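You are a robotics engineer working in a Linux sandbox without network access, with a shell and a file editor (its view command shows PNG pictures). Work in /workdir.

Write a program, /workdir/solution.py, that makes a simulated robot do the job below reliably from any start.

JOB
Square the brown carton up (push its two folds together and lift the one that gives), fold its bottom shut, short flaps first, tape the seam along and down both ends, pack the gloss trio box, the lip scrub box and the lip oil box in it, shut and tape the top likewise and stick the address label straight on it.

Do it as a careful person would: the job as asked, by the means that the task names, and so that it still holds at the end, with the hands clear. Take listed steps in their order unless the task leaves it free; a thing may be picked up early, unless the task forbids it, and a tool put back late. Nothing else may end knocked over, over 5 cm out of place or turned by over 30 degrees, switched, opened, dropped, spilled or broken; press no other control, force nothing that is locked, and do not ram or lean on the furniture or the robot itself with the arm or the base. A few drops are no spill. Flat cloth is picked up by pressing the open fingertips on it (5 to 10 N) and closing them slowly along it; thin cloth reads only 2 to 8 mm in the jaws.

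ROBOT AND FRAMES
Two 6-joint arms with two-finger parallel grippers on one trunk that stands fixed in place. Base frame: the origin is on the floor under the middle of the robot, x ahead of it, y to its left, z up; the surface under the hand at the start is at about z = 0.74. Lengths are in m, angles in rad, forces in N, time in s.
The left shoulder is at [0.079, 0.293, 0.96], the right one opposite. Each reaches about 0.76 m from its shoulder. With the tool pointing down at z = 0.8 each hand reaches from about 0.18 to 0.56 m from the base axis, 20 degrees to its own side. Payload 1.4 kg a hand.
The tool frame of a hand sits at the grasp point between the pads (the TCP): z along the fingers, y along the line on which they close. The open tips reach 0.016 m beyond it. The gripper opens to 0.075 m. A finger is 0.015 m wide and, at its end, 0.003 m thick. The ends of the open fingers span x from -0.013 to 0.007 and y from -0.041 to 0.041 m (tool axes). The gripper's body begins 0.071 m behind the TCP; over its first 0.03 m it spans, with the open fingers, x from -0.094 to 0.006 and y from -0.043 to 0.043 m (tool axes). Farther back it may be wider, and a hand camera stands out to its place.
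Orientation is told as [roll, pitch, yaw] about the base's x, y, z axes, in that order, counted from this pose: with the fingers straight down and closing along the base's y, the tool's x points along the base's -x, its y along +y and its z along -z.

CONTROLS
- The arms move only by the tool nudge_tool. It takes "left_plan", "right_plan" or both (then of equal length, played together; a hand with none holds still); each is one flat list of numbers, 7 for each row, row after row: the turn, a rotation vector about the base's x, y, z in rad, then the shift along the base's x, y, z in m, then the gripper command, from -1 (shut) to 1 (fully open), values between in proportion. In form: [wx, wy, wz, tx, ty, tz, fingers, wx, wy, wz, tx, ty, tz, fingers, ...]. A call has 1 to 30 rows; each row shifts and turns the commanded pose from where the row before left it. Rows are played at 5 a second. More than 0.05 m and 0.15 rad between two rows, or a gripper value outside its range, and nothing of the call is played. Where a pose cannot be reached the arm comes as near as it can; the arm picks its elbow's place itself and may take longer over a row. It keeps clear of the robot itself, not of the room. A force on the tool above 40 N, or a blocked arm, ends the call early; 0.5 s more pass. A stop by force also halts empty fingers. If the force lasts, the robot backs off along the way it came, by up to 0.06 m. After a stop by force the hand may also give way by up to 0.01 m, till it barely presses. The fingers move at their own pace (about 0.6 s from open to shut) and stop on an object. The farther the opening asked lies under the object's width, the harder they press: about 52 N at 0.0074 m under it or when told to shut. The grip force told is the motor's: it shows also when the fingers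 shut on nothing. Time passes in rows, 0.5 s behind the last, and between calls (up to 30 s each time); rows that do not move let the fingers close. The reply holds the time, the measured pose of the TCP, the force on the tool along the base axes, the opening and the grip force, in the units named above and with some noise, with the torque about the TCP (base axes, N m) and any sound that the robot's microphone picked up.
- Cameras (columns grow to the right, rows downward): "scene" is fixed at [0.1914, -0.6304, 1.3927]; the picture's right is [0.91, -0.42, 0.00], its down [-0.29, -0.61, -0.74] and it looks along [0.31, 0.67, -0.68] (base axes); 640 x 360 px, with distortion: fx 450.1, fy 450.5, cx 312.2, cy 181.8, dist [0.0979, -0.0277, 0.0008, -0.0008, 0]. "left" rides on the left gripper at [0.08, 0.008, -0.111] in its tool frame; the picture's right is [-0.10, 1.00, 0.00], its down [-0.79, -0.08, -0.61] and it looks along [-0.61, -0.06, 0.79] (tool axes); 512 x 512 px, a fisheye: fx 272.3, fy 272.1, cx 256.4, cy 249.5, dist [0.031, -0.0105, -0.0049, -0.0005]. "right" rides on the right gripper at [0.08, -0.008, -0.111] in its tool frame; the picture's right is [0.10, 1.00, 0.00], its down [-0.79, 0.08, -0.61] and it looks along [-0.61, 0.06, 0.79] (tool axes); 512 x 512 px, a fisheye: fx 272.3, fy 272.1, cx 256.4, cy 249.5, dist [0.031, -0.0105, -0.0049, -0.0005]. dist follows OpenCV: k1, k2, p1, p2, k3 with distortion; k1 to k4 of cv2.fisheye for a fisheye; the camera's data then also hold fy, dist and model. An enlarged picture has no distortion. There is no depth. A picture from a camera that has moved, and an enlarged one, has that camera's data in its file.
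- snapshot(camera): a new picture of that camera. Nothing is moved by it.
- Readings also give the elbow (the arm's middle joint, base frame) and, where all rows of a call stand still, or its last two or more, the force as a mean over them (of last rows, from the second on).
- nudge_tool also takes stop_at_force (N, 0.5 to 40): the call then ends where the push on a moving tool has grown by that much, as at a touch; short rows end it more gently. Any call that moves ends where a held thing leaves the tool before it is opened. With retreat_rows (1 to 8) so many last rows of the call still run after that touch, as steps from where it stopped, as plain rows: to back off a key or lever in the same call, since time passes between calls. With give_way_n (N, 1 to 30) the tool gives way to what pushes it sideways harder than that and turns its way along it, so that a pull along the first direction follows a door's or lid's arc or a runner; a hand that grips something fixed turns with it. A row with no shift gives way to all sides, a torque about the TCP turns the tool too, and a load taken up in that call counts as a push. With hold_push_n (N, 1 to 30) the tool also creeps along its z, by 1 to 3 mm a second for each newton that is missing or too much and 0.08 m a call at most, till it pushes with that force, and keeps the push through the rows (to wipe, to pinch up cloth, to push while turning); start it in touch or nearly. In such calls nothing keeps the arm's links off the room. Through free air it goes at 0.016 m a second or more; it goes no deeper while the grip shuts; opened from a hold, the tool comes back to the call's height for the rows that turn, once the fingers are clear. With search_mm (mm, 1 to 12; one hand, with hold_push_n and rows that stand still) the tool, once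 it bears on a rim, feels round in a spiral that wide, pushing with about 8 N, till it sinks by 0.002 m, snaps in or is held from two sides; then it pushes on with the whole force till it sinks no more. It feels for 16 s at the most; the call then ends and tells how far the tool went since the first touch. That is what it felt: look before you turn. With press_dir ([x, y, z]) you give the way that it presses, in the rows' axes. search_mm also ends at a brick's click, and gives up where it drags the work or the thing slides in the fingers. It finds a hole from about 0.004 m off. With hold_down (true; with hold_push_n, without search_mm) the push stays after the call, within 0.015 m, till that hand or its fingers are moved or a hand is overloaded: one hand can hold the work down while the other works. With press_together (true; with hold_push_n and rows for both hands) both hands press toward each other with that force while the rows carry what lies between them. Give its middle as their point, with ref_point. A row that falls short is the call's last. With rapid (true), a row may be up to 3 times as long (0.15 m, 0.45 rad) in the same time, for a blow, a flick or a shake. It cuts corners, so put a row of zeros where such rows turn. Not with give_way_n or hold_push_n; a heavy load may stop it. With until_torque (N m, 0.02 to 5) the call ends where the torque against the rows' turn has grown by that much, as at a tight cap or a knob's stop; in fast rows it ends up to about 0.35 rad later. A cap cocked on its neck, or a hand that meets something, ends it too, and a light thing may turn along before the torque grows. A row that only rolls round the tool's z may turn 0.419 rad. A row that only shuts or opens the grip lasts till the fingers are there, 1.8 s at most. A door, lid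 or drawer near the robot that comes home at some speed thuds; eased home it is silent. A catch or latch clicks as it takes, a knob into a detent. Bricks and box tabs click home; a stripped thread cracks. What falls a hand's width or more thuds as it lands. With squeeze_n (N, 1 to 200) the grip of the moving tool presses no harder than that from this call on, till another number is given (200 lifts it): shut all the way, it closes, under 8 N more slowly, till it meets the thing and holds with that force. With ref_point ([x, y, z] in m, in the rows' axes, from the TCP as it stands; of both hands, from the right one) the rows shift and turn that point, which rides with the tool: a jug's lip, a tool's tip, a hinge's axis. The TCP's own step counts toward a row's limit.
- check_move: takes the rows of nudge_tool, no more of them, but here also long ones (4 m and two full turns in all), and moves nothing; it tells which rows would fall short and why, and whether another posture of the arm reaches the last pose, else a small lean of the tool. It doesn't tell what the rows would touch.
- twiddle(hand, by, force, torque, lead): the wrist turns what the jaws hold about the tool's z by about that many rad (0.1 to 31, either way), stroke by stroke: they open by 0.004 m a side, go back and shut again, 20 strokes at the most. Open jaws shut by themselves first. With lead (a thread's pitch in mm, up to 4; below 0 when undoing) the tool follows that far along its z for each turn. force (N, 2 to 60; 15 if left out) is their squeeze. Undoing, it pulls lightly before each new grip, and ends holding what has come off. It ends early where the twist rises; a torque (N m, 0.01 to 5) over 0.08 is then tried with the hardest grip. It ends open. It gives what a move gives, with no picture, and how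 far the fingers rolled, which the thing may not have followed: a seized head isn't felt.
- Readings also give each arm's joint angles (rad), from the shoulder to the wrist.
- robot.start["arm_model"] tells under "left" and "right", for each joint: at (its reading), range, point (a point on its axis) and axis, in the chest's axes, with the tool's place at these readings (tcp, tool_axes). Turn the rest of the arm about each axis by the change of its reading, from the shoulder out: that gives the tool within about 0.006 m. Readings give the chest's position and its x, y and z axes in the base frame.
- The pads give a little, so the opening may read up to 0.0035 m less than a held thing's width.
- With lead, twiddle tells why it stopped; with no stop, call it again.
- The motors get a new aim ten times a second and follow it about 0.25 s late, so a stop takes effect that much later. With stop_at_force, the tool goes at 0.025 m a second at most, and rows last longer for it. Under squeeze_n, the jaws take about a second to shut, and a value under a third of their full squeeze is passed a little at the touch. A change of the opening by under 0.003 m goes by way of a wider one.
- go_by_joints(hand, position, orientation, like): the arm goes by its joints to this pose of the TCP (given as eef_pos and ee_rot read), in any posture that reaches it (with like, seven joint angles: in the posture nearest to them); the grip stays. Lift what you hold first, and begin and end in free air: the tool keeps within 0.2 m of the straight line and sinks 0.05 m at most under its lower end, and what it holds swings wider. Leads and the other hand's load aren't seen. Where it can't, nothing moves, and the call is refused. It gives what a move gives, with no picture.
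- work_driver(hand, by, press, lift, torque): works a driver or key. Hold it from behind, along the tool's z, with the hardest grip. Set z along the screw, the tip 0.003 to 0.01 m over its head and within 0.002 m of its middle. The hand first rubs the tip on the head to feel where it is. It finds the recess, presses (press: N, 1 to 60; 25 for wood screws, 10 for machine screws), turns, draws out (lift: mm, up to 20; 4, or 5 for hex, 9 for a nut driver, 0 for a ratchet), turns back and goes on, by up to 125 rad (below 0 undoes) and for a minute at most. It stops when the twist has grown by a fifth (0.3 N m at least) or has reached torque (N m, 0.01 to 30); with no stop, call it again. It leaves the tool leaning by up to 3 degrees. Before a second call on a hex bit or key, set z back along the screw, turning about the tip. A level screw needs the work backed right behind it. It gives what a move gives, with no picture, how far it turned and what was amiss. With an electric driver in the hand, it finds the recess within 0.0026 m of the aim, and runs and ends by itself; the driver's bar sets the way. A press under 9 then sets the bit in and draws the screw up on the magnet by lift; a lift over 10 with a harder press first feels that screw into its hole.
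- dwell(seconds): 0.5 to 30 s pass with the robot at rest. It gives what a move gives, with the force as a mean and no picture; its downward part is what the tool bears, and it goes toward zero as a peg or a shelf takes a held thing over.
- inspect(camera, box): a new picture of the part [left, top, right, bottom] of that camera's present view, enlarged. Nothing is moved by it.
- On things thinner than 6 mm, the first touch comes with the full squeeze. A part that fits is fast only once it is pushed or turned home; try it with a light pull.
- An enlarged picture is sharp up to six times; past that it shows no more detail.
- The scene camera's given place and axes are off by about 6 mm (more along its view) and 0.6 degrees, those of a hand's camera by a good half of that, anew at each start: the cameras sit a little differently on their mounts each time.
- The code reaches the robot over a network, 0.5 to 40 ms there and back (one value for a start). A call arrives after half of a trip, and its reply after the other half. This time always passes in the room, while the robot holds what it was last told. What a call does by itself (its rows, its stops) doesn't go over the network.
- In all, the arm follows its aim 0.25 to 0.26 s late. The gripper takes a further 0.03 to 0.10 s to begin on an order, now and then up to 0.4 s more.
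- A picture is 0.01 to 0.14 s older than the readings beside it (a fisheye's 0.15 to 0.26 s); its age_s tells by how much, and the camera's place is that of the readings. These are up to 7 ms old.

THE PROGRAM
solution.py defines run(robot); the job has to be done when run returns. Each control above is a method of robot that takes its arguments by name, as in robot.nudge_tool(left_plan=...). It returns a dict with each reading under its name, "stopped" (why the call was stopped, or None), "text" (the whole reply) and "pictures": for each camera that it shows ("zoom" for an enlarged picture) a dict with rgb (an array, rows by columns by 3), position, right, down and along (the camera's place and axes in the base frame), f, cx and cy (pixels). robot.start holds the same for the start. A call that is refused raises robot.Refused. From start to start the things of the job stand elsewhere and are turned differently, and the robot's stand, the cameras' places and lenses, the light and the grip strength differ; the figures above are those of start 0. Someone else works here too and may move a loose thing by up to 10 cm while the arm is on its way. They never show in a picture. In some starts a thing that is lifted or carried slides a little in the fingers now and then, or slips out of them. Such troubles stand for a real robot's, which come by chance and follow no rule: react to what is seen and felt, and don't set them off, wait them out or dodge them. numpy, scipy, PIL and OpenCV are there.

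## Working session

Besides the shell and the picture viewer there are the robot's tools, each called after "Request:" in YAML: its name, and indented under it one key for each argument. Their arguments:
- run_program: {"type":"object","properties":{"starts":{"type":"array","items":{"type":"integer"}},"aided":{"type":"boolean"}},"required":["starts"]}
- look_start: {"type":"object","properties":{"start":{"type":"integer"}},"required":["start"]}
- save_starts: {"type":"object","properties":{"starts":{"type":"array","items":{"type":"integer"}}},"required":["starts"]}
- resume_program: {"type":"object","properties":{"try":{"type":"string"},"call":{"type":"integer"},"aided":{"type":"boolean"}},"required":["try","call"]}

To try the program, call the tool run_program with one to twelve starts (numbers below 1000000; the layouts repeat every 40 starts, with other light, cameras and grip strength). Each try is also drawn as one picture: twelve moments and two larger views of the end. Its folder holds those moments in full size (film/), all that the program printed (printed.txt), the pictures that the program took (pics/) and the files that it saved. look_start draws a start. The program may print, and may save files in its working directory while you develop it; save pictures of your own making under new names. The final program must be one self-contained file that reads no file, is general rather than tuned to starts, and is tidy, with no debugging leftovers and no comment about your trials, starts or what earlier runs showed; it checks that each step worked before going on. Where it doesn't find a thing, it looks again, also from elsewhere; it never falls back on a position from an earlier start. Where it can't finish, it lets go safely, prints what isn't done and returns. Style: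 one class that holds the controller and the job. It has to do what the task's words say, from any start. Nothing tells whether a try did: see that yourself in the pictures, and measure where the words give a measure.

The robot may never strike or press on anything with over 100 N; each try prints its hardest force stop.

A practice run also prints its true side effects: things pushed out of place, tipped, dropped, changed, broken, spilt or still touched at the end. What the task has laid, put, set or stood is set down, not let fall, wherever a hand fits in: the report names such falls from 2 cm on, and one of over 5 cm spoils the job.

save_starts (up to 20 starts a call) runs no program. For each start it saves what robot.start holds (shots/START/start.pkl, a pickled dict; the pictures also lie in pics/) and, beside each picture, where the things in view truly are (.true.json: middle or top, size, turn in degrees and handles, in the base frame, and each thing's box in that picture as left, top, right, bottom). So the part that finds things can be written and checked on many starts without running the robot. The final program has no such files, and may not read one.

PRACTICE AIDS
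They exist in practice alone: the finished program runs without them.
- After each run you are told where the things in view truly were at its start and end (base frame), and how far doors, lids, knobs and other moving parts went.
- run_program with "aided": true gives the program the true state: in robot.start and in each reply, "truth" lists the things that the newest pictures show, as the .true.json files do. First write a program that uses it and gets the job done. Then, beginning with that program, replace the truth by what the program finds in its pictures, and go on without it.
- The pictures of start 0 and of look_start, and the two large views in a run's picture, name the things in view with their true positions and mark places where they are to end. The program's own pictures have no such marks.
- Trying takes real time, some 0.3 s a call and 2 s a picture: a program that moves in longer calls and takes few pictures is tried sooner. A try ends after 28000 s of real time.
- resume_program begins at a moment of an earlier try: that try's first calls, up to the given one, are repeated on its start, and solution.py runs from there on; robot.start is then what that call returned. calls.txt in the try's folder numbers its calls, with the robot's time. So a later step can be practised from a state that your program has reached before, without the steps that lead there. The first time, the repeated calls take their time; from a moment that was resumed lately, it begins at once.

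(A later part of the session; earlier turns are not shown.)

```bash
cd /workdir; sed -n 1,470p src/e_job.py
```

```text
    # ------------------------------------------------------------ handling things

    def free_spot(self, wish, needs, margin, ignore=(), avoid=None, reach=1):
        """The place nearest to the wish, within the left arm's reach, where the balls `needs` find room on the table."""
        spots = at_height(wish, TABLE + .03) + square_grid(25, .01).reshape(-1, 3)
        centres, radii = spots[:, None] + needs[:, :3], needs[:, 3]
        gaps = [(box_gap(box, centres) - radii).min(1) for name, box in self.room.items()
                if not name.startswith(('table', *ignore))]
        gaps += [ball_gap((centres, radii), avoid)] if avoid else []
        lack = np.maximum(-np.min(gaps, 0), 0) + np.maximum(length((spots - ARMS['left'].root)[:, :2]) - reach, 0)
        return spots[np.argmin(length((spots - wish) * (2, 1, 0)) + 10 * lack + 99 * ~self.on_table(spots, margin))]

    def ease_of(self, h, name, grasps):
        box = self.room[name]
        return self.rate(h, [[on(box, grasp, .07), on(box, grasp)] for grasp in grasps], (name,)).max()

    def pick(self, h, name, grasps, *goals):
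        """Takes the thing by the grasp that suits it best, also at the goals, and lifts it."""
        for _ in range(4):
            box = self.room[name]
            grasp = self.choose(h, grasps, lambda grasp: [on(at, grasp, lift) for at in (box, *goals) for lift in (.06, 0)], (name,))
            self.go(h, on(box, grasp, .07))
            moved_by = self.recognize(name, [self.snap(h)])
            if moved_by is None:
                self.locate(name, h)
            elif moved_by < .025:
                break
        else:
            raise Trouble(f'the {name} is not where it was seen')
        box = self.room[name]
        self.move({h: on(box, grasp, .04)})
        self.settle(h)
        self.move({h: on(box, grasp)}, .05)
        self.jaws(h, -1)
        if abs(self.width(h) + .002 - 2 * (HANDLE if name == 'tape gun' else box).half[1]) > .007:
            raise Trouble(f'the {name} is not in the jaws')
        self.hold(h, name, self.room.pop(name), grasp)
        self.move({h: on(box, self.held[h].grasp, .06)}, .05)
        self.check_hold(h)

    def hold(self, h, name, origin, grasp):
        balls = balls_of(name)
        self.held[h] = Load(name, origin, grasp._replace(grip=-1),
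                            np.c_[(balls[:, :3] - grasp.p) @ grasp.R, balls[:, 3]], GUN_WEIGHT if name == 'tape gun' else .6)

    def check_hold(self, h):
        if self.width(h) < .01:
            (name, origin, grasp, _, _), (p, R) = self.held[h], self.pose(h)[:2]
            self.held[h] = None
            self.room[name] = Box(at_height(p - R @ grasp.R.T @ grasp.p, origin.c[2]), yawed(yaw_of(R @ grasp.R[0])), origin.half)
            raise Trouble(f'the {name} has slipped out of the jaws')

    def set_down(self, h, goal):
        """Lowers what is held from just over its place till it bears, and opens the jaws a little."""
        name, _, grasp, _, weight = self.held[h]
        self.check_hold(h)
        self.trim(h)
        self.move({h: on(goal, grasp, .02)}, .06)
        self.check_hold(h)
        if self.lag(h)[2] < -.014:
            raise Trouble(f'the {name} meets something on its way down')
        self.trim(h)
        self.move({h: on(goal, grasp, 0, -EZ * (weight + 2))}, .03, rest=2)
        self.held[h], self.room[name] = None, goal
        self.target[h] = self.target[h]._replace(wrench=np.zeros(6))
        self.jaws(h, -1)
        self.jaws(h, opening(self.width(h) + (.03 if name == 'tape gun' else .013)))

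    def put(self, h, goal):
        self.go(h, on(goal, self.held[h].grasp, .06), .6)
        self.set_down(h, goal)
        self.move({h: shifted(self.wanted(h), EZ * .07)})

    def slide(self, name, goal, holds, force):
        """Presses fingertips on the thing and draws it to the goal."""
        box = self.room[name]
        for h in holds:
            self.arrive(h, finger_on(h, box, holds[h], .035))
        self.move({h: [finger_on(h, box, holds[h]), finger_on(h, box, holds[h], 0, -EZ * force)] for h in holds}, .04)
        for share in np.linspace(0, 1, int(apart(box, goal) / .05) + 2)[1:]:
            self.move({h: finger_on(h, between(box, goal, share), holds[h], 0, -EZ * force) for h in holds}, .06)
            for h in holds:
                self.trim(h, [EZ])
        self.move({h: [finger_on(h, goal, holds[h]), finger_on(h, goal, holds[h], .04)] for h in holds})
        self.room[name] = goal

    def rake(self, name):
        """Draws a box that lies too far off toward the left arm."""
        box = self.room[name]
        ways = heading(yaw_of(HANDY - box.c) + vec(0, 15, -15, 30, -30, 45, -45, 60, -60)[:, None])
        swept = corners(box) + ways[:, None, None] * np.linspace(.03, .1, 5)[:, None, None]
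        gaps = [box_gap(solid, swept).min((1, 2)) for other, solid in self.room.items() if other not in (name, 'table')]
        way = ways[np.argmax(np.minimum(np.min(gaps, 0), .02) - np.arange(len(ways)) * .0008)]
        goal = box._replace(c=box.c + way * .09)
        point = -way @ box.R
        point = point * .55 / np.abs(point / box.half).max() + EZ * box.half[2]
        hold = self.choose('left', holds_at([point]), lambda hold: [
            finger_on('left', box, hold, .035), finger_on('left', box, hold), finger_on('left', goal, hold)], (name,))
        self.slide(name, goal, {'left': hold}, 3.5)

    def shift_box(self, name, reach, avoid=None):
        """Carries a box to a free spot within that reach; one that cannot be grasped is only drawn nearer."""
        if self.ease_of('left', name, grasps_on(name, LEANING)) < .25:
            return self.rake(name)
        spot = self.free_spot(HANDY, np.array([[0, 0, 0, .07]]), .05, (name,), avoid, reach)
        self.pick('left', name, grasps_on(name, LEANING))
        grasp, azimuth = self.held['left'].grasp, yaw_of(spot - ARMS['left'].root)
        goals = [Box(at_height(spot, TABLE + THINGS[name].half[2]), yawed(azimuth + yaw + flip), THINGS[name].half)
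                 for yaw in (0, 20, -20, 45, -45, 70, -70) for flip in symmetries(name)]
        self.put('left', self.choose('left', goals, lambda goal: [on(goal, grasp, .06), on(goal, grasp, .02)]))

    def park(self, name):
        """Sees to it that a box lies out of the carton's way."""
        for _ in range(5):
            if (box_gap(self.locate(name, 'left'), self.zone[0]) - self.zone[1]).min() > -.01:
                return
            self.shift_box(name, .56, self.zone)

    def fetch(self, name):
        """Takes a box from straight above, first bringing it to where that can be done."""
        for _ in range(6):
            self.locate(name, 'left')
            if self.ease_of('left', name, grasps_on(name, UPRIGHT)) > .4:
                return self.pick('left', name, grasps_on(name, UPRIGHT))
            self.shift_box(name, .43)
        raise Trouble(f'the {name} does not come within reach')

    # ------------------------------------------------------------ getting ready

    def survey(self):
        """Finds the table and the things on it, and gauges the arms."""
        self.room['unseen'] = block((.6, 0, TABLE), (.45, 1, .1))
        views = self.overview(GLANCES)
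        self.gauge_wood(views)
        self.chart_room(views)
        self.find('flat carton', views)
        gauges = [view for h in HANDS for view in self.gauge(h, self.room['flat carton'].c, 8)]
        self.calibrate(gauges, True)
        views += gauges
        self.calibrate(views, False)
        self.chart_room(views)
        for name in (*BOXES, 'label feeder', 'tape gun'):
            self.find(name, views)
        del self.room['unseen']
        self.gun_home = self.locate('tape gun', 'right')
        self.rest('right')
        self.locate('label feeder', 'left')

    def make_room(self):
        """Chooses the places for the work and takes the boxes out of them."""
        loose, flat, feeder = (*BOXES, 'flat carton'), self.room['flat carton'], self.room['label feeder']
        way_to_label = feeder.c - feeder.R[:, 1] * vec(.1, .15, .2)[:, None], np.zeros(3)
        for work, (wish, yaw, balls, margin, reach) in WORK.items():
            balls = np.c_[balls[:, :3] @ yawed(yaw).T, balls[:, 3]]
            wish = self.spots[wish].c if wish in WORK else vec(*wish, 0)
            spot = self.free_spot(wish, balls, margin, loose, way_to_label if work == 'long flaps' else None, reach)
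            self.spots[work] = Box(at_height(spot, flat.c[2]), yawed(yaw), flat.half)
        zone = [(self.spots[work], WORK[work].balls) for work in WORK]
        zone += [(between(flat, self.spots['squaring'], share), FLAT_BALLS) for share in (.2, .4, .6, .8)]
        zone += [(self.spots['long flaps'], np.array([[0, .15, 0, .09]]))]
        self.zone = np.vstack([box.c + balls[:, :3] @ box.R.T for box, balls in zone]), np.hstack([balls[:, 3] for _, balls in zone])
        for name in sorted(BOXES, key=lambda name: length(self.room[name].c - ARMS['left'].root)):
            self.park(name)

    def lay_flat(self):
        """Slides the flat carton to its place, with a fold toward each hand."""
        for _ in range(4):
            flat, goal = self.locate('flat carton', *HANDS), self.spots['squaring']
            if apart(flat, goal) < .035:
                return
            options = {h: holds_at([vec(k * x, y, .002) for x in (.16, .11, .06, -.06) for y in (0, -.09, .09)])
                       for h, k in zip(HANDS, (-1, 1))}
            places = [between(flat, goal, share) for share in (0, .5, 1)]
            holds = self.choose_pair(options, lambda h, hold: [finger_on(h, flat, hold, .035)]
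                                     + [finger_on(h, box, hold) for box in places], ('flat carton',))
            self.slide('flat carton', goal, holds, 5)
        raise Trouble('the flat carton does not come to its place')

    # ------------------------------------------------------------ the carton

    def square(self):
        """Pushes the folds together, lifts the right one and holds the tube over-folded till it has set square."""
        if self.carton and self.carton.skew < -80:
            c, R, _, _ = self.carton
            self.carton, self.room = None, {name: box for name, box in self.room.items() if not name.startswith('carton')}
            self.room['flat carton'] = Box(at_height(c, TABLE + .007), yawed(yaw_of(R[:, 0])), THINGS['flat carton'].half)
        if self.carton is None:
            self.lay_flat()
            self.set_carton(lying(self.room['flat carton'], -88))
        u, _, w = self.carton.R.T
        start = self.carton.skew + 90
        base = at_height(self.carton.c + u * .08 * sin(self.carton.skew), TABLE) - w * .01
        level = {h: 0 for h in HANDS}

        def left(lean, out=0, lift=0, force=None):
            p = base - u * (.113 + out) + EZ * (lift + level['left'])
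            return tip(p, turn(-w * lean * DEG) @ frame_zx(-EZ, -w), -1, force)

        def right(angle, lean, out=0, lift=0, force=None):
            p = base + u * (.114 + out) + mix(u, EZ, angle) * .16 + EZ * (lift + level['right'] - .003)
            return tip(p, turn(w * lean * DEG) @ frame_zx(-EZ, u), -1, force)

        left_lean, right_lean = np.interp(start, (22, 93), (25, 42)), np.interp(start, (0, 75), (20, 0))
        flat = start < 8
        start = 0 if flat else start
        self.arrive('left', left(left_lean, .015, .04))
        self.arrive('right', right(start, right_lean, .018, .04))
        self.move({'left': left(left_lean, .011, 0, -EZ * 2.5), 'right': right(start, right_lean, .015, 0, -EZ * 2.5 * flat)}, .04, rest=2)
        for h in HANDS if flat else ():
            level[h] = -self.lag(h)[2] + (.0005 if h == 'right' else 0)
        self.move({'right': right(start, right_lean, .015, .002)})
        base = base - u * .011
        self.move({'right': right(start, right_lean, -.002, .001, -u * 2)}, .04)
        for push, angle, left_lean, right_lean in ((15, 0, 25, 20), (15, 22, 25, 15), (22, 22, 25, 15), (9, 45, 30, 10),
                                                   (6, 75, 35, 0), (5, 93, 42, 0)):
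            if angle >= min(start, 93):
                force = push * unit(u * .22 + mix(u, EZ, angle) * .16)
                self.move({'left': left(left_lean, 0, 0, force - EZ * 3), 'right': right(angle, right_lean, 0, 0, -force)}, .08, .4)
        force = 9 * mix(u, EZ, 70)
        self.move({'left': left(42, 0, 0, force - EZ * 3), 'right': right(97, 0, 0, 0, -force)}, .08)
        self.move({'left': [left(38, .03, .06), left(25, .12, .19)]})
        self.move({'right': [right(angle, 0, 0, 0, -7 * mix(u, EZ, steep)) for angle, steep in ((118, 75), (139, 80))]}, .06)
        self.wait(7)
        self.move({'right': [right(118, 0, 0, 0, -2 * mix(u, EZ, 75)), right(100, 0, .005), right(80, 0, .015),
                             right(80, 0, .03, .045)]}, .08)
        states = [lying(Box(base + w * .01 + u * .08, np.c_[u, w, EZ], None), skew) for skew in (0, -35, -62, -87)]
        self.set_carton(states[0])
        self.see_carton(states[1:], skew=10)
        if abs(self.carton.skew) > 20:
            raise Trouble('the carton does not stay square')

    def roll_path(self, axis, half, squeeze, most, after, h, grasp):
        """One hand's waypoints for a quarter turn of the carton about the axis, which runs from left to right.

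        The hand turns along by `most`. The fingertips bear beside the carton's middle, toward the side that is to come up,
        so that its weight helps it round.
        """
        before, (lean, flip, pitch) = self.carton, grasp
        swing = wrap(yaw_of(after.R @ (axis @ before.R)) - yaw_of(axis))

        def way(angle, out=0, lift=0, push=0):
            across = heading(yaw_of(axis) + swing * angle / 90)
            inward, front = across if h == 'left' else -across, np.cross(EZ, across)
            height = (before.c[2] - TABLE) * cos(angle) + (after.c[2] - TABLE) * sin(angle)
            middle = at_height(before.c + (after.c - before.c) * angle / 90, TABLE + height + lift)
            ahead = mix(front, -EZ, pitch + min(angle, most))
            R = frame_zx(mix(inward, ahead, lean), -ahead * flip)
            return poke(middle - mix(front, -EZ, angle - 10) * .022 - inward * (half + out), R, inward, push * inward)._replace(grip=.1)

        return ([way(0, .04, .02), way(0, .015), way(0), way(0, push=squeeze)]
                + [way(angle, 0, .025, squeeze) for angle in range(0, 91, 15)] + [way(90, 0, .002, squeeze), way(90), way(90, .035)])

    def roll(self, axis, half, squeeze, yaws):
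        """Takes the carton between both hands and tips it forward by a quarter turn; its axis ends at one of the yaws."""
        options, plans = {}, []
        for h in HANDS:
            grasps = list(product((40, 47, 33, 54), (1, -1), (25, 15, 35, 5, 45, 55, 65)))
            scores = self.rate(h, [self.roll_path(axis, half, 0, 0, self.carton, h, grasp)[2:3] for grasp in grasps], ('arm',), .01)
            options[h] = [grasp for grasp, score in zip(grasps, scores) if score > min(.4, scores.max() - .2)]
        for most, yaw, spot in product((90, 77, 64), yaws, (self.spots['short flaps'], self.spots['long flaps'])):
            states = [settled(self.carton._replace(c=spot.c, R=yawed(yaw - yaw_of(axis)) @ turn(-axis * angle * DEG) @ self.carton.R))
                      for angle in (90, 0, 180)]
            path = partial(self.roll_path, axis, half, squeeze, most, states[0])
            score, grasps = self.rate_pair(options, path, ('carton',))
            plans.append((score - (90 - most) * .005, grasps, path, states))
            if score > .25:
                break
        score, grasps, path, states = max(plans, key=lambda plan: plan[0])
        if score < -.4:
            raise Trouble('the hands find no way to turn the carton')
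        paths = {h: path(h, grasps[h]) for h in HANDS}
        for h in HANDS:
            self.go(h, paths[h][0])
        self.move({h: paths[h][1] for h in HANDS})
        self.settle(*HANDS)
        for first, last, speed in ((2, 4, .04), (4, 12, .15), (12, 14, .06)):
            self.move({h: paths[h][first:last] for h in HANDS}, speed, .7)
        self.set_carton(faced_up(states[0]))
        self.see_carton([faced_up(state) for state in states[1:]], skew=2 if self.carton.flaps.max() > 60 else 10)

    def stand_up(self):
        if self.carton.R[2, 2] < .5:
            if self.carton.skew < -20:
                self.square()
            self.roll(self.carton.R[:, 0], .1135, 4.5, (ACROSS, ACROSS - 10))
        if self.carton.R[2, 2] < .5:
            raise Trouble('the carton does not stand up')

    def turn_over(self):
        """Gives the carton quarter turns about the axis through its long walls till it stands on its taped end."""
        for _ in range(4):
            if self.carton.R[2, 2] > .5 and self.carton.flaps[1].min() > 60:
                return
            axis = self.carton.R[:, 1]
            self.roll(-axis * np.sign(axis[1]), .0835, 7, (-106, -112, -100))
        raise Trouble('the carton does not turn over')

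    def place_carton(self, work):
        """Leads the carton by one of its upright long flaps to the place for that work."""
        for _ in range(4):
            start = Box(self.carton.c, self.carton.R, vec(.11, .08, 0))
            goal = Box(at_height(self.spots[work].c, start.c[2]), self.spots[work].R, start.half)
            if apart(start, goal) < .025:
                return
            grasps = []
            for along, lean, side, flip in product((0, -.045, .045), (0, -15, 15, -30, 30, -45, 45), (1, -1), (1, -1)):
                flap = mix(EZ, -EY * side, self.carton.flaps[0, 2 + (side < 0)])
                grasps.append(Way(vec(along, .0815 * side, .05) + flap * .062,
                                  frame_zy(mix(-flap, EX, lean), np.cross(flap, EX) * flip), 0))
            plans = {h: self.best_of(h, grasps, lambda grasp: [on(start, grasp, .04), on(start, grasp), on(goal, grasp),
                                                               on(goal, grasp, .04)], ('carton', 'arm')) for h in HANDS}
            h = max(HANDS, key=lambda h: plans[h][0] + .2 * (h == 'left'))
            score, grasp = plans[h]
            if score < -.45:
                raise Trouble('the hands find no way to lead the carton')
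            self.rest(OTHER[h])
            self.arrive(h, on(start, grasp, .04))
            self.move({h: on(start, grasp)}, .06)
            self.jaws(h, -1)
            pinch = grasp._replace(grip=-1)
            self.move({h: [on(between(start, goal, share), pinch, .005) for share in (0, .5, 1)]}, .08, .4)
            self.trim(h, [EZ])
            self.move({h: on(goal, pinch)})
            self.jaws(h, 0)
            self.move({h: on(goal, grasp, .05)})
            self.set_carton(self.carton._replace(c=goal.c, R=goal.R))
            self.see_carton(skew=2 if self.carton.flaps.max() > 60 else 6)
        raise Trouble('the carton does not come to its place')

    def flap_way(self, kind, h, R, angle, out=0, force=None, radius=.06):
        """Shut fingers on the outside of the upper flap on that hand's side; a radius below 0 is on its wall."""
        inward, face = self.flap_axes(kind, h, angle)
        half, height = (.11, .0465) if kind == 'short' else (.08, .05)
        hinge = self.carton.c + EZ * height - inward * half
        return poke(hinge + mix(EZ, inward, angle) * radius - face * (BOARD + out), R, face, force)

    def flap_axes(self, kind, h, angle):
        """The way into the carton from that flap's wall, and the way in which the flap folds at that angle."""
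        inward = (self.carton.R[:, 0] if kind == 'short' else -self.carton.R[:, 1]) * (1 if h == 'left' else -1)
        return inward, mix(inward, -EZ, angle)

    def set_flaps(self, kind, angle):
        flaps = self.carton.flaps.copy()
        flaps[0, slice(0, 2) if kind == 'short' else slice(2, 4)] = angle
        self.set_carton(self.carton._replace(flaps=flaps))

    def fold_pair(self, kind, usual):
        """Folds two flaps down one after the other, while the other hand backs the opposite wall."""
        def push(h, R, *where):
            return self.flap_way(kind, h, R, *where)

        def back(h, R, out=0, force=None):
            return push(h, R, 0, out, force, -.02)

        def path(h, R):
            work, wait = [push(h, R, 0, .025), push(h, R, 0), push(h, R, 90)], [back(h, R, .025)] + [back(h, R, .005)] * 2
            return work + wait if h == 'right' else wait + work

        options = {}
        for h in HANDS:
            inward = self.flap_axes(kind, h, 0)[0]
            along = np.cross(EZ, inward)
            away = along * np.sign(along @ (self.carton.c - ARMS[h].root))
            options[h] = [R for k in (0, .6, 1.2) for R in fan(inward * .9 + away * k - EZ, along, (13,), (0, 180, 30, -30, 150, 210))]
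        Rs = self.choose_pair(options, path, ('carton upper ' + kind,))
        self.go('right', push('right', Rs['right'], 0, .025))
        self.go('left', back('left', Rs['left'], .025))
        for h, other in (('right', 'left'), ('left', 'right')):
            R, size, angle = Rs[h], usual, -6
            self.settle(*HANDS)
            bias = dict(self.bias)
            self.move({h: push(h, R, 0), other: back(other, Rs[other])}, .06)
            for _ in range(9):
                aim = min(angle + 20, 90)
                inward, face = self.flap_axes(kind, h, aim)
                force = size * (face - mix(EZ, inward, aim) * .45 * cos(aim))
                self.move({h: push(h, R, aim, 0, force), other: back(other, Rs[other], 0, -inward * (force @ inward))}, .05)
                lag = (self.lag(h) - inward * (self.lag(other) @ inward)) @ face
                size, angle = np.clip(size + 150 * lag, usual * .5, usual * 1.6), np.clip(aim - lag / .06 / DEG, 0, aim + 5)
                if aim == 90 and angle > 79:
                    break
                self.trim(h, [face])
                self.trim(other, [inward])
            self.wait(4)
            self.bias = bias
            self.move({h: [push(h, R, 65, 0, size * .3 * self.flap_axes(kind, h, 65)[1]), push(h, R, 40, .005),
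                           push(h, R, 15, .02, None, .07), push(h, R, 0, .025)],
                       other: [back(other, Rs[other])] * 3 + [back(other, Rs[other], .025)]}, .08)
            if angle < 70:
                raise Trouble(f'a {kind} flap does not go down')
            if h == 'right':
                self.move({h: back(h, R, .025), other: push(other, Rs[other], 0, .025)})
        self.set_flaps(kind, 50)

    def sink_short_flaps(self):
        """Presses both short flaps far into the carton, so that they spring back no farther than level."""
        def push(h, option, angle, out=0, force=None):
            steeper = np.cross(self.flap_axes('short', h, 0)[0], -EZ) * np.interp(angle, (110, 160), (0, 13)) * DEG
            way = self.flap_way('short', h, turn(steeper) @ option[0], angle, out, force, .062)
            return shifted(way, self.carton.R[:, 1] * option[1])

        options, sizes = {}, {h: 6 for h in HANDS}
        for h in HANDS:
            inward = self.flap_axes('short', h, 0)[0]
            options[h] = list(product(fan(mix(-EZ, inward, 22) + self.carton.R[:, 1] * .1, -inward, (10,)), (0, -.035)))
        chosen = self.choose_pair(options, lambda h, option: [push(h, option, angle) for angle in (20, 90, 115, 140, 155)],
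                                  ('carton upper short',), .01)
        for h in HANDS:
            self.arrive(h, push(h, chosen[h], 30, .02))
        for angle in (45, 60, 75, 90, 105, 120, 135, 147, 158):
            faces = {h: self.flap_axes('short', h, angle)[1] for h in HANDS}
            share = min((angle - 45) / 40, 1)
            self.move({h: push(h, chosen[h], angle, 0, share * sizes[h] * faces[h]) for h in HANDS}, .04)
            for h in HANDS:
                sizes[h] = np.clip(sizes[h] + 200 * share * self.lag(h) @ faces[h], 3, 12)
                self.trim(h, [faces[h]])
        self.wait(10)
        self.move({h: [push(h, chosen[h], angle, out, size * self.flap_axes('short', h, angle)[1]) for angle, out, size in
                       ((135, 0, 4), (112, 0, 2), (85, 0, 0), (50, .02, 0), (20, .03, 0))] for h in HANDS}, .07)
        self.set_flaps('short', 90)

    def fold_short_flaps(self):
        self.place_carton('short flaps')
        if self.carton.flaps[0, :2].min() < 35:
            self.fold_pair('short', 6)
        self.sink_short_flaps()
        self.see_carton(flaps=(10, 10, 3, 3))
        if self.carton.flaps[0, :2].min() < 86:
            raise Trouble('the short flaps do not stay down')

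    def fold_long_flaps(self):
        if self.carton.flaps[0, 2:].max() < 20:
            if self.carton.flaps[0, :2].min() < 86:
                self.fold_short_flaps()
            self.place_carton('long flaps')
        self.fold_pair('long', 9)
        self.see_carton(flaps=(3, 3, 10, 10))
        if self.carton.flaps[0, 2:].min() < 38:
            raise Trouble('the long flaps spring back too far')

    # ------------------------------------------------------------ taping

    def shift_gun(self, goal):
        self.pick('right', 'tape gun', gun_grasps(1), goal)
        self.put('right', goal)
        return self.locate('tape gun', 'right')

    def take_gun(self):
        """Takes the gun as it is held for taping, first turning it on the table if that grasp is out of reach."""
        gun, root = self.locate('tape gun', 'right'), ARMS['right'].root
        if self.ease_of('right', 'tape gun', gun_grasps(-1)) < .3:
            azimuth = yaw_of(gun.c - root) - 6
            R = yawed(azimuth + 78)
            wish = root + heading(azimuth) * min(length((gun.c - root)[:2]), .41) + R[:, 0] * .045
            spot = self.free_spot(wish, np.c_[GUN_BALLS[:, :3] @ R.T, GUN_BALLS[:, 3] + .03], .07, ('tape gun',))
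            self.shift_gun(Box(at_height(spot, gun.c[2]), R, gun.half))
        self.pick('right', 'tape gun', gun_grasps(-1))

    def put_gun_back(self):
        gun = self.locate('tape gun', 'right')
        for _ in range(3):
            if apart(gun, self.gun_home) < .03:
                return self.rest('right')
            gun = self.shift_gun(self.gun_home)
        raise Trouble('the tape gun does not come back to its place')

    def gun_way(self, along, over, pitch, force=None):
        """The roller that far along the seam from its middle and over the carton's top, the gun's nose pitched down."""
        ahead, grasp = -self.carton.R[:, 0], self.held['right'].grasp
```

```bash
cd /workdir; sed -n 470,721p src/e_job.py
```

```text
        ahead, grasp = -self.carton.R[:, 0], self.held['right'].grasp
        nose, up = -mix(ahead, EZ, pitch), mix(EZ, -ahead, pitch)
        return tip(self.carton.c + ahead * along + EZ * (TOP + over), np.c_[nose, up, np.cross(nose, up)] @ grasp.R, -1,
                   force, (ROLLER - grasp.p) @ grasp.R)

    def beside_gun(self, options, way_of, places):
        """The option for the left hand that leaves most room for the gun at these places."""
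        return self.choose_pair({'left': options, 'right': [None]}, lambda h, option: [
            way_of(option) if h == 'left' else self.gun_way(*place) for place in places], ('carton',))['left']

    def hold_long_flaps(self):
        """Presses both long flaps shut with the open left hand, near the seam's far end."""
        u, f, _ = self.carton.R.T
        p = self.carton.c + EZ * TOP - u * .06
        R = self.beside_gun([frame_zy(mix(-EZ, u, lean), f * k) for lean in (40, 35, 45, 30) for k in (1, -1)],
                            lambda R: tip(p + EZ * .004, R, .3), [(-.07, .012, 76), (-.025, .012, 80)])
        self.arrive('left', tip(p + EZ * .075, R, 1))
        hold = tip(p + EZ * .004, R, .3, -EZ * 16)
        self.move({'left': [tip(p + EZ * .045, R, 1), tip(p + EZ * .025, R, .6, -EZ * 10), hold]}, .03)
        if self.lag('left')[2] < -.014:
            raise Trouble('the long flaps do not go down')
        self.set_flaps('long', 90)
        return hold

    def hold_beside_seam(self):
        """Takes the left hand off the seam's far end and sets it beside the part that is taped."""
        u, f, _ = self.carton.R.T
        self.move({'left': [shifted(self.wanted('left'), shift) for shift in (-u * .01, EZ * .03 - u * .045)]}, .05)
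        p = self.carton.c + EZ * TOP + f * .06 + u * .03
        R = self.beside_gun(fan(u * .5 - f * .5 - EZ, f), lambda R: poke(p, R, -EZ),
                            [(-.025, .012, 80), (.03, .012, 62), (.07, .012, 47), (.113, .012, 40), (.125, -.05, 50)])
        self.arrive('left', poke(p + EZ * .03, R, -EZ))
        hold = poke(p, R, -EZ, -EZ * 12)
        self.move({'left': [poke(p, R, -EZ), hold]}, .04)
        return hold

    def roll_on(self, hold, along, over, pitch, push=None, pull=0):
        """One step with the gun, pushing against the carton and pulling on the tape; tells where the roller has got to."""
        ahead = -self.carton.R[:, 0]
        force = np.zeros(3) + pull + (0 if push is None else push)
        way = self.gun_way(along, over, pitch, force)
        self.move({'right': way, 'left': hold._replace(force=hold.force - ahead * (force @ ahead))}, .04, .3)
        self.check_hold('right')
        lag = self.lag('right', way.at)
        self.trim('right', [] if push is None else [unit(push)], way.at)
        return along - lag @ ahead, over - lag[2]

    def lay_tape(self):
        """Rolls the tape up one end, along the seam and down the other end, and cuts it."""
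        ahead, hold = -self.carton.R[:, 0], self.hold_long_flaps()
        depth, push = FIRST_TOUCH
        for along in (-.165, -.15, -.138):
            self.roll_on(hold, along, -depth, 72)
        wall = self.roll_on(hold, -.1255, -depth, 72, ahead * push)[0]
        for over in np.linspace(-depth, -.003, 5)[1:]:
            self.roll_on(hold, wall, over, 72, ahead * (push if over < -.01 else 4), EZ * 1.2)
        self.roll_on(hold, wall, .01, 72, ahead, EZ * 2)
        self.roll_on(hold, wall + .004, .02, 72, None, EZ + ahead * .5)
        self.roll_on(hold, wall + .014, .018, 72)
        self.roll_on(hold, wall + .017, .012, 72, -EZ * 6)
        for along, pitch in ((-.1, 74), (-.085, 75), (-.065, 77), (-.045, 79), (-.025, 80)):
            self.roll_on(hold, along + wall + .1255, .012, pitch, -EZ * 7, ahead * 1.5)
        hold = self.hold_beside_seam()
        for along, pitch in ((0, 72), (.028, 63), (.05, 54), (.07, 47), (.09, 42)):
            along, top = self.roll_on(hold, along + wall + .1255, .012, pitch, -EZ * 7, ahead * 1.5)
        for aim in np.arange(along + .006, wall + .265, .006):
            along, over = self.roll_on(hold, aim, top, 40, -EZ * np.interp(aim - wall, (.235, .26), (5, 7)), ahead * 1.5)
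            if over < top - .009:
                break
        self.heard = ''
        for depth in (.024, .036, .048, .06):
            along, over = self.roll_on(hold, along, min(top - depth, over), 40, -ahead * 5, -EZ)
        for pitch in (48, 56, 64, 72):
            if 'snap' not in self.heard:
                along, over = self.roll_on(hold, along, top - .06, pitch, -ahead * 3, -EZ)
        if 'snap' not in self.heard:
            raise Trouble('the tape is not cut')
        self.bias['right'] = np.zeros(6)
        self.move({'right': self.gun_way(along + .022, top - .058, 48)}, .06)
        self.move({'left': [self.wanted('left'), shifted(self.wanted('left'), EZ * .04)]})
        self.set_flaps('short', 90)
        self.rest('left')
        self.move({'right': [self.gun_way(along + .035, top - .045, 48), self.gun_way(along + .035, .05, 55)]}, .08)

    def tape(self):
        """Tapes the upper end, once more if the tape has gaps, and lays the gun down."""
        passes = 0
        while self.carton.flaps[0, 2:].min() < 72 or not self.is_taped():
            if passes == 3:
                if self.carton.flaps[0, 2:].min() < 72:
                    raise Trouble('the tape does not hold the flaps')
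                print('Not done: the tape has gaps.')
                break
            passes += 1
            self.rest('left')
            self.take_gun()
            self.go('right', self.gun_way(-.18, -.03, 72), .6)
            self.see_gun_in_hand()
            self.move({'right': self.gun_way(-.175, -.036, 72)}, .04)
            self.settle('right')
            self.lay_tape()
            self.put('right', self.held['right'].origin)
            self.see_carton(flaps=(.1, .1, 6, 6))
        self.set_flaps('long', 90)

    # ------------------------------------------------------------ packing and labelling

    def pack(self, name):
        """Lays a box in the carton; the hand passes the flaps' rim with its broad palm first, then with its camera."""
        if length(self.room[name].c - self.carton.c) < .15 and self.is_packed(name):
            del self.room[name]
            return
        self.place_carton('packing')
        self.rest('right')
        self.fetch(name)
        grasp, (across, over), half = self.held['left'].grasp, STOWAGE[name], THINGS[name].half
        c, R, _, _ = self.carton
        lean_axis, rim = np.cross(unit(at_height(c - ARMS['left'].root, 0)), EZ), c[2] + .05 + FLAP

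        def goal_of(option):
            return Box(c + R @ vec(0, across, over + half[2] - .0465), R @ yawed(option[1]), half)

        def path(option):
            last = on(goal_of(option), grasp, .02)
            return [Way(at_height(last.p + last.R[:, 0] * ahead - R[:, 1] * across * inward, max(rim + height, last.p[2])),
                        turn(lean_axis * option[0] * share * DEG) @ last.R)
                    for height, ahead, inward, share in ((.055, .01, .5, 1), (-.02, .02, .5, .5), (-.075, .02, .5, 0),
                                                         (-.088, -.008, .3, 0), (-.125, -.008, 0, 0))]

        option = self.choose('left', list(product((0, 10, 20, 30), symmetries(name))), path, ('carton',))
        ways = path(option)
        self.arrive('left', ways[0], .6)
        self.check_hold('left')
        try:
            self.move({'left': ways[1:3]}, .08)
            if self.lag('left')[2] < -.014:
                raise Trouble('the hand meets the rim of the carton')
            self.trim('left')
            self.move({'left': ways[3:]}, .06)
            self.set_down('left', goal_of(option))
        finally:
            ways = [on(goal_of(option), grasp._replace(grip=None), .02)] + ways[:0:-1]
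            self.move({'left': [way for way in ways if way.p[2] > self.pose('left').p[2]] + path(option)[:1]})
        if not self.is_packed(name):
            raise Trouble(f'the {name} is not seen in the carton')
        del self.room[name]
        self.see_carton()

    def label(self):
        """Takes the label off its feeder by the free end, lays it on the carton's top and presses it down."""
        self.rest('right')
        feeder = self.locate('label feeder', 'left')

        def pinch(R, back, lift=0, grip=0):
            return tip(feeder.c + feeder.R @ (LABEL.c - EY * (.043 + back)) + EZ * lift, feeder.R @ R, grip)

        def lay(R, angle, lift=0):
            edge = place.c + place.R[:, 0] * .057
            return tip(edge + mix(-place.R[:, 0], EZ, angle) * .1 + EZ * lift, place.R @ yawed(-90) @ R, -1)

        place = Box(self.carton.c + self.carton.R @ vec(0, .032, TOP), self.carton.R, THINGS['label'].half)
        R = self.choose('left', [frame_zy(mix(EY, -EZ, pitch), EZ * k) for pitch in (27, 22, 33) for k in (1, -1)],
                        lambda R: [pinch(R, .04), pinch(R, 0), pinch(R, 0, .09), lay(R, 42, .05), lay(R, 5)],
                        ('label feeder', 'carton upper'))
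        self.go('left', pinch(R, .045))
        self.move({'left': pinch(R, .03)}, .04)
        self.settle('left')
        self.move({'left': pinch(R, 0)}, .03)
        self.jaws('left', -1)
        self.move({'left': [pinch(R, -back, lift, -1) for back, lift in ((.003, .02), (.01, .05), (.02, .09), (0, .15))]}, .04)
        self.move({'left': lay(R, 42, .06)}, .08, .4)
        self.settle('left')
        for angle, lift in ((42, .015), (36, 0), (20, 0), (5, 0)):
            self.move({'left': lay(R, angle, lift)}, .03)
            self.trim('left', [] if lift else [EZ])
        u, f, _ = place.R.T
        Q = self.choose('right', fan(f * .5 - u * .3 - EZ, f), lambda Q: [
            poke(place.c + u * along + EZ * lift, Q, -EZ) for along, lift in ((.01, .04), (.01, 0), (.04, 0))], ('carton upper',))

        def dab(along, across):
            p = place.c + u * along + f * across
            return [poke(p + EZ * .02, Q, -EZ), poke(p, Q, -EZ), poke(p, Q, -EZ, -EZ * 6)]

        self.arrive('right', shifted(dab(.01, 0)[0], EZ * .02))
        self.move({'right': dab(.01, 0)}, .04)
        self.jaws('left', -.7)
        self.move({'left': [shifted(self.wanted('left'), shift) for shift in (-u * .03, EZ * .04 - u * .06)]}, .03)
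        self.rest('left')
        last = dab(.01, 0)
        for spot in ((.042, .02), (.042, -.02), (-.012, -.02), (-.012, .02), (-.043, .02), (-.043, -.02)):
            self.move({'right': last[1::-1] + dab(*spot)}, .06, rest=2)
            last = dab(*spot)
        self.move({'right': last[1::-1] + [shifted(last[0], EZ * .03)]})
        self.see_carton()

    # ------------------------------------------------------------ the job

    def steps(self):
        def shut(end):
            return [(f"fold the {end}'s short flaps", self.fold_short_flaps), (f"fold the {end}'s long flaps", self.fold_long_flaps),
                    (f'tape the {end}', self.tape)]

        return [('find the things', self.survey), ('make room', self.make_room), ('square the carton up', self.square),
                ('stand the carton bottom up', self.stand_up), *shut('bottom'),
                ('turn the carton over', self.turn_over),
                *[(f'pack the {name}', lambda name=name: self.pack(name)) for name in BOXES], *shut('top'),
                ('put the tape gun back', self.put_gun_back), ('stick the label on', self.label)]

    def withdraw(self):
        """Backs the hands off, puts back what they hold and brings them to rest."""
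        for h in HANDS:
            with suppress(Trouble):
                if self.held[h]:
                    self.check_hold(h)
            self.stay(h, -1 if self.held[h] else opening(self.width(h) + .012))
            p, R = self.pose(h)[:2]
            with suppress(Trouble):
                self.jaws(h, self.target[h].grip)
                if self.clearance(h, self.target[h].q, ignore=('arm',)) < .02:
                    self.move({h: Way(p + EZ * .04 - R[:, 2] * .03, R)}, .06)
        for h in sorted(HANDS, key=lambda h: bool(self.held[h])):
            with suppress(Trouble):
                if self.held[h]:
                    self.put(h, self.held[h].origin)
                self.rest(h)

    def attempt(self, name, step):
        for _ in range(3):
            try:
                step()
                return True
            except (Trouble, self.robot.Refused) as trouble:
                print(f'Trying to {name}: {trouble}.')
            self.withdraw()
            if any(self.held.values()):
                break
            if self.carton:
                with suppress(Trouble):
                    self.see_carton([self.carton._replace(flaps=vec(stage, self.carton.flaps[1])) for stage in STAGES], 6, 12)
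        return False

    def work(self):
        steps = self.steps()
        while steps and self.attempt(*steps[0]):
            steps.pop(0)
        self.withdraw()
        if steps:
            print('Not done:', '; '.join(name for name, _ in steps))


def run(robot):
    Packer(robot).work()
```

```bash
cd /workdir; cat src/c_move.py
```

```text
class Packer:
    """The controller and the job."""

    def __init__(self, robot):
        self.robot, self.reading = robot, robot.start
        self.rng = np.random.default_rng(0)
        self.error = {h: np.zeros(18) for h in HANDS}
        self.arm = dict(ARMS)
        self.wood = {h: np.zeros(3) for h in HANDS}
        self.bias = {h: np.zeros(6) for h in HANDS}
        self.held = {h: None for h in HANDS}
        self.sent = {h: self.read_pose(h) for h in HANDS}
        self.target, self.mount = {}, {}
        for h in HANDS:
            self.stay(h, opening(self.width(h)))
        self.room = {'table': Box(vec(.6, 0, TABLE - .1), np.eye(3), vec(1, 2, .1)),
                     'trunk': Box(vec(-.025, 0, .86), np.eye(3), vec(.197, .425, .025)),
                     'mast': Box(vec(-.1, 0, 1.3), np.eye(3), vec(.08, .08, .5))}
        self.table_top = self.carton = self.gun_home = self.zone = None
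        self.spots, self.heard = {}, ''

    # ------------------------------------------------------------ moving

    def read_pose(self, h):
        R = Rotation.from_euler('xyz', self.reading[h + '_ee_rot']).as_matrix() * vec(-1, 1, -1)
        return np.array(self.reading[h + '_eef_pos']), R

    def joints(self, h):
        return inverse(ARMS[h], *self.read_pose(h))[0] + self.error[h][:6]

    def pose(self, h):
        return Way(*forward(self.arm[h], self.joints(h))[:2])

    def wanted(self, h):
        return Way(*forward(self.arm[h], self.target[h].q)[:2])

    def lag(self, h, at=TIP):
        """How far the tool's point `at` has still to go to where it is wanted."""
        wanted, pose = self.wanted(h), self.pose(h)
        return wanted.p + wanted.R @ at - pose.p - pose.R @ at

    def width(self, h):
        return self.reading[h + '_grip_width']

    def stay(self, h, grip):
        """Makes the posture in which the arm stands its target."""
        self.target[h] = Target(self.joints(h), np.zeros(6), np.zeros(6), grip)
        self.bias[h] = np.zeros(6)

    def wait(self, seconds):
        self.reading = self.robot.dwell(seconds=seconds)

    def command_for(self, h, target):
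        """The pose to send so that the soft joints come to rest at the target and exert its wrench."""
        wrench, held = target.wrench, self.held[h]
        if held:
            wrench = wrench + held.weight * np.r_[EZ, np.cross(forward(self.arm[h], target.q)[1] @ held.balls[:, :3].mean(0), EZ)]
        friction = FRICTION * vec(1, 1 + 1.05 * max(np.sin(target.q[1]), -.3), 1, 1, 1, 1)
        q = (target.q - self.error[h][:6] + self.bias[h] + friction * target.side
             + jacobian(self.arm[h], target.q).T @ wrench / STIFFNESS)
        return forward(ARMS[h], np.clip(q, LIMITS[:, 0] + .005, LIMITS[:, 1] - .005))[:2]

    def trim(self, h, free=(), at=TIP):
        """Makes up for what the joints trail by, but not for a trail of the point `at` along the directions `free`."""
        target = self.target[h]
        error = target.q - self.joints(h)
        if len(free):
            J = jacobian(self.arm[h], target.q)
            N = np.array(free) @ (J[:3] + np.cross(J[3:].T, self.wanted(h).R @ at).T)
            error = error - (N / STIFFNESS).T @ np.linalg.solve((N / STIFFNESS) @ N.T, N @ error)
        most = vec(4, 4, 4, 12, 12, 12) * DEG
        self.bias[h] = np.clip(self.bias[h] + .7 * error, -most, most)
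        self.target[h] = target._replace(side=np.clip(target.side + error / (.4 * DEG), -1, 1))

    def settle(self, *hands):
        """Trims the arms till they stand where they are wanted."""
        for _ in range(4):
            off = [h for h in hands if length(self.lag(h)) > .004]
            for h in off:
                self.trim(h)
            if off:
                self.play([{h: self.target[h] for h in off}] * 2)

    @staticmethod
    def next_target(before, q, wrench, grip):
        return Target(q, np.clip(before.side + (q - before.q) / (.15 * DEG), -1, 1), wrench, grip)

    def rows_for(self, targets):
        """Up to a call's rows for the targets: each hand's numbers, the poses that they command, and the target's index."""
        rows, sent = [], {h: self.sent[h] for h in targets[0]}
        for i, target in enumerate(targets[:30]):
            step = {}
            for h in sent:
                p, R = self.command_for(h, target[h])
                step[h] = np.r_[turn_of(R @ sent[h][1].T), p - sent[h][0]]
            n = int(max(max(length(x[:3]) / .149, length(x[3:]) / .0495) for x in step.values())) + 1
            if len(rows) + n > 30:
                break
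            for _ in range(n):
                sent = {h: (sent[h][0] + x[3:] / n, turn(x[:3] / n) @ sent[h][1]) for h, x in step.items()}
                rows.append(({h: [*map(float, x / n), float(target[h].grip)] for h, x in step.items()}, sent, i))
        return rows

    def play(self, targets):
        """Sends a list of joint targets, one for each moving hand in each row, and goes on past a few that fall short."""
        patience = 8
        while targets:
            rows = self.rows_for(targets)
            self.reading = self.robot.nudge_tool(**{h + '_plan': [x for row in rows for x in row[0][h]] for h in targets[0]})
            self.heard += ''.join(re.findall('heard: .*', self.reading['text']))
            short = dict(re.findall(r'(left|right) hand out of reach.*?row (\d+)', self.reading['text']))
            _, sent, i = rows[min(map(int, short.values()), default=len(rows)) - 1]
            self.sent.update(sent)
            self.target.update(targets[i])
            if self.reading['stopped']:
                for h in sent:
                    self.sent[h] = self.read_pose(h)
                    self.stay(h, self.target[h].grip)
                raise Trouble(f"a move was stopped ({self.reading['stopped']})")
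            for h in short:
                self.reconcile(h, 1)
            targets, patience = targets[i + 1:], patience - len(short)
            if patience < 0:
                raise Trouble('an arm cannot follow its way')

    def move(self, paths, speed=.1, spin=.6, rest=1):
        """Moves the hands together along straight lines through their waypoints."""
        paths = {h: path if isinstance(path, list) else [path] for h, path in paths.items()}
        now, targets, count = {h: self.target[h] for h in paths}, [], max(map(len, paths.values()))
        for i in range(count):
            stretches, rows = {}, 1
            for h, path in paths.items():
                way, (p0, R0) = path[min(i, len(path) - 1)], forward(self.arm[h], now[h].q)[:2]
                p, R = p0 if way.p is None else way.p, R0 if way.R is None else way.R
                force = np.zeros(3) if way.force is None else way.force
                start, rotation = p0 + R0 @ way.at, turn_of(R @ R0.T)
                shift, change = p + R @ way.at - start, np.r_[force, np.cross(R @ way.at, force)] - now[h].wrench
                stretches[h] = way, start, shift, R0, rotation, now[h], change
                rows = max(rows, 5 * length(shift) / speed, 5 * length(rotation) / spin, length(change[:3]) / 4)
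            for t in pace(rows, i == count - 1):
                for h, (way, start, shift, R0, rotation, first, change) in stretches.items():
                    R = turn(rotation * t) @ R0
                    q, margin = inverse(self.arm[h], start + shift * t - R @ way.at, R)
                    if margin < -4 * DEG:
                        raise Trouble(f'the {h} arm cannot reach a place on its way')
                    grip = first.grip if way.grip is None else way.grip
                    now[h] = self.next_target(now[h], q, first.wrench + change * t, grip)
                targets.append(dict(now))
        self.play(targets + targets[-1:] * rest)

    def jaws(self, h, grip):
        self.play([{h: self.target[h]._replace(grip=grip)}] * 5)

    def balls(self, h, q=None, grip=None):
        target = self.target[h]
        return arm_balls(self.arm[h], target.q if q is None else q, target.grip if grip is None else grip,
                         self.held[h] and self.held[h].balls)

    def clearance(self, h, q, grip=None, ignore=(), touching=False):
        """Least distance of the arm in the postures q from the room and the other arm."""
        centres, radii = self.balls(h, q, grip)
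        if touching:
            radii[FINGER_ENDS] = -1
        joints, t = forward(self.arm[h], q)[2], np.linspace(0, 1, 5)[:, None]
        boxes = [box for name, box in self.room.items() if not name.startswith(ignore)]
        gaps = [(box_gap(box, centres) - radii).min(-1) for box in boxes]
        gaps.append(ball_gap((centres[..., :-11, :], radii[:-11]), (joints[..., 1:2, :] * (1 - t) + joints[..., 2:3, :] * t, t[:, 0] * 0 + .052)))
        gaps.append(dot(joints[..., 4, :] - self.arm[h].root, heading(q[..., :1] / DEG)) - .08)
        if 'arm' not in ignore:
            gaps.append(ball_gap((centres, radii), self.balls(OTHER[h])) - .01)
        return np.min(gaps, 0)

    def postures(self, h, paths):
        return inverse(self.arm[h], np.array([[way.p for way in path] for path in paths]),
                       np.array([[way.R for way in path] for path in paths]))

    def rate(self, h, paths, ignore=(), room=.015):
        """For each path: 1 where it keeps well off the joints' limits and the room, below 0 where it does not."""
        q, margin = self.postures(h, paths)
        score = np.minimum(margin.min(1) / (20 * DEG), 1)
        score[np.abs(np.diff(q, axis=1)).max((1, 2), initial=0) > 2.2] = -1
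        some = score > 0
        if some.any():
            gap = self.clearance(h, q[some], paths[0][0].grip, ignore, True).min(1)
            score[some] = np.minimum(score[some], gap / room)
        return score

    def best_of(self, h, options, path_of, ignore=(), room=.015):
        """The best rating of an option's path, earlier options being preferred, and that option."""
        score = self.rate(h, [path_of(option) for option in options], ignore, room) - np.linspace(0, .3, len(options))
        return score.max(), options[score.argmax()]

    def choose(self, h, options, path_of, ignore=(), room=.015):
        score, option = self.best_of(h, options, path_of, ignore, room)
        if score < -.45:
            raise Trouble(f'the {h} hand finds no room for its work')
        return option

    def rate_pair(self, options, path_of, ignore=(), room=.015):
        """The best rating of two paths that the hands follow together, and each hand's option for it."""
        kept, scores, balls = [], [], []
        for h in HANDS:
            paths = [path_of(h, option) for option in options[h]]
            score = self.rate(h, paths, ignore + ('arm',), room) - np.linspace(0, .3, len(paths))
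            best = np.argsort(-score)[:30]
            kept.append([options[h][i] for i in best])
            scores.append(score[best])
            balls.append(self.balls(h, self.postures(h, [paths[i] for i in best])[0], paths[0][0].grip))
        gaps = np.array([ball_gap((centres, balls[0][1]), balls[1]).min(-1) for centres in balls[0][0]])
        worst = np.minimum(np.minimum.outer(*scores), gaps / .025)
        i, j = np.unravel_index(np.argmax(worst + .1 * np.add.outer(*scores)), worst.shape)
        return worst[i, j], {'left': kept[0][i], 'right': kept[1][j]}

    def choose_pair(self, options, path_of, ignore=(), room=.015):
        score, chosen = self.rate_pair(options, path_of, ignore, room)
        if score < -.4:
            raise Trouble('the two hands find no room for their work')
        return chosen

    def route(self, h, goal, grip):
        """The postures by which the arm gets to the goal and keeps off everything."""
        start, t = self.target[h].q, np.linspace(0, 1, 16)[:, None]
        ends = self.clearance(h, np.array([start, goal]), grip)

        def cost(*via):
            legs = list(zip((start, *via), (*via, goal)))
            q = np.concatenate([a + (b - a) * t for a, b in legs])
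            p = forward(self.arm[h], q)[0]
            need = np.minimum(ends[0] + .3 * length(p - p[0]), ends[1] + .3 * length(p - p[-1])) - .003
            lack = (np.minimum(need, .03) - self.clearance(h, q, grip)).max()
            return max(lack, 0), sum(np.abs(b - a).max() for a, b in legs)

        best, best_via = cost(), []
        for i in range(600):
            if best[0] == 0 and (i == 0 or i > 50):
                break
            if len(best_via) and i % 2:
                around, spread = best_via, .3
            else:
                shares = vec(.5) if i % 4 else vec(.1, .9)
                around, spread = start + (goal - start) * shares[:, None] + vec(0, -.15, -.1, 0, 0, 0), 1
            via = around + spread * vec(.3, .35, .35, .35, .3, .15) * self.rng.normal(size=around.shape)
            via = np.clip(via, LIMITS[:, 0] + .25, LIMITS[:, 1] - .25)
            tried = cost(*via)
            if tried < best:
                best, best_via = tried, via
        if best[0] > .015:
            raise Trouble(f'the {h} arm finds no free way')
        return [*best_via, goal]

    def go(self, h, way, spin=.9):
        """Takes the hand through free air to the waypoint."""
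        goal, margin = inverse(self.arm[h], way.p, way.R)
        if margin < -2 * DEG:
            raise Trouble(f'the {h} arm cannot reach its place')
        now, targets = self.target[h], []
        grip = now.grip if way.grip is None or self.held[h] else way.grip
        self.bias[h] = np.zeros(6)
        for q in self.route(h, goal, max(grip, now.grip)):
            q0 = now.q
            rows = max(5 * (np.abs(q - q0) * vec(1, 1, 1, .8, .8, .7)).max() / spin,
                       length(forward(self.arm[h], q)[0] - forward(self.arm[h], q0)[0]) / (.06 * spin), 1)
            for t in pace(rows, q is goal):
                now = self.next_target(now, q0 + (q - q0) * t, np.zeros(6), grip)
                targets.append({h: now})
        self.play(targets + targets[-1:])
        self.reconcile(h, .1 if self.held[h] else .2)

    def reconcile(self, h, share):
        """Draws the record of the commanded pose, which rows only add to, toward the pose that the arm bears out."""
        (p, R), (p0, R0) = self.command_for(h, self.target[h]._replace(q=self.joints(h))), self.sent[h]
        self.sent[h] = p0 + share * (p - p0), turn(share * turn_of(R @ R0.T)) @ R0

    def arrive(self, h, way, spin=.9):
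        self.go(h, way, spin)
        self.settle(h)
```

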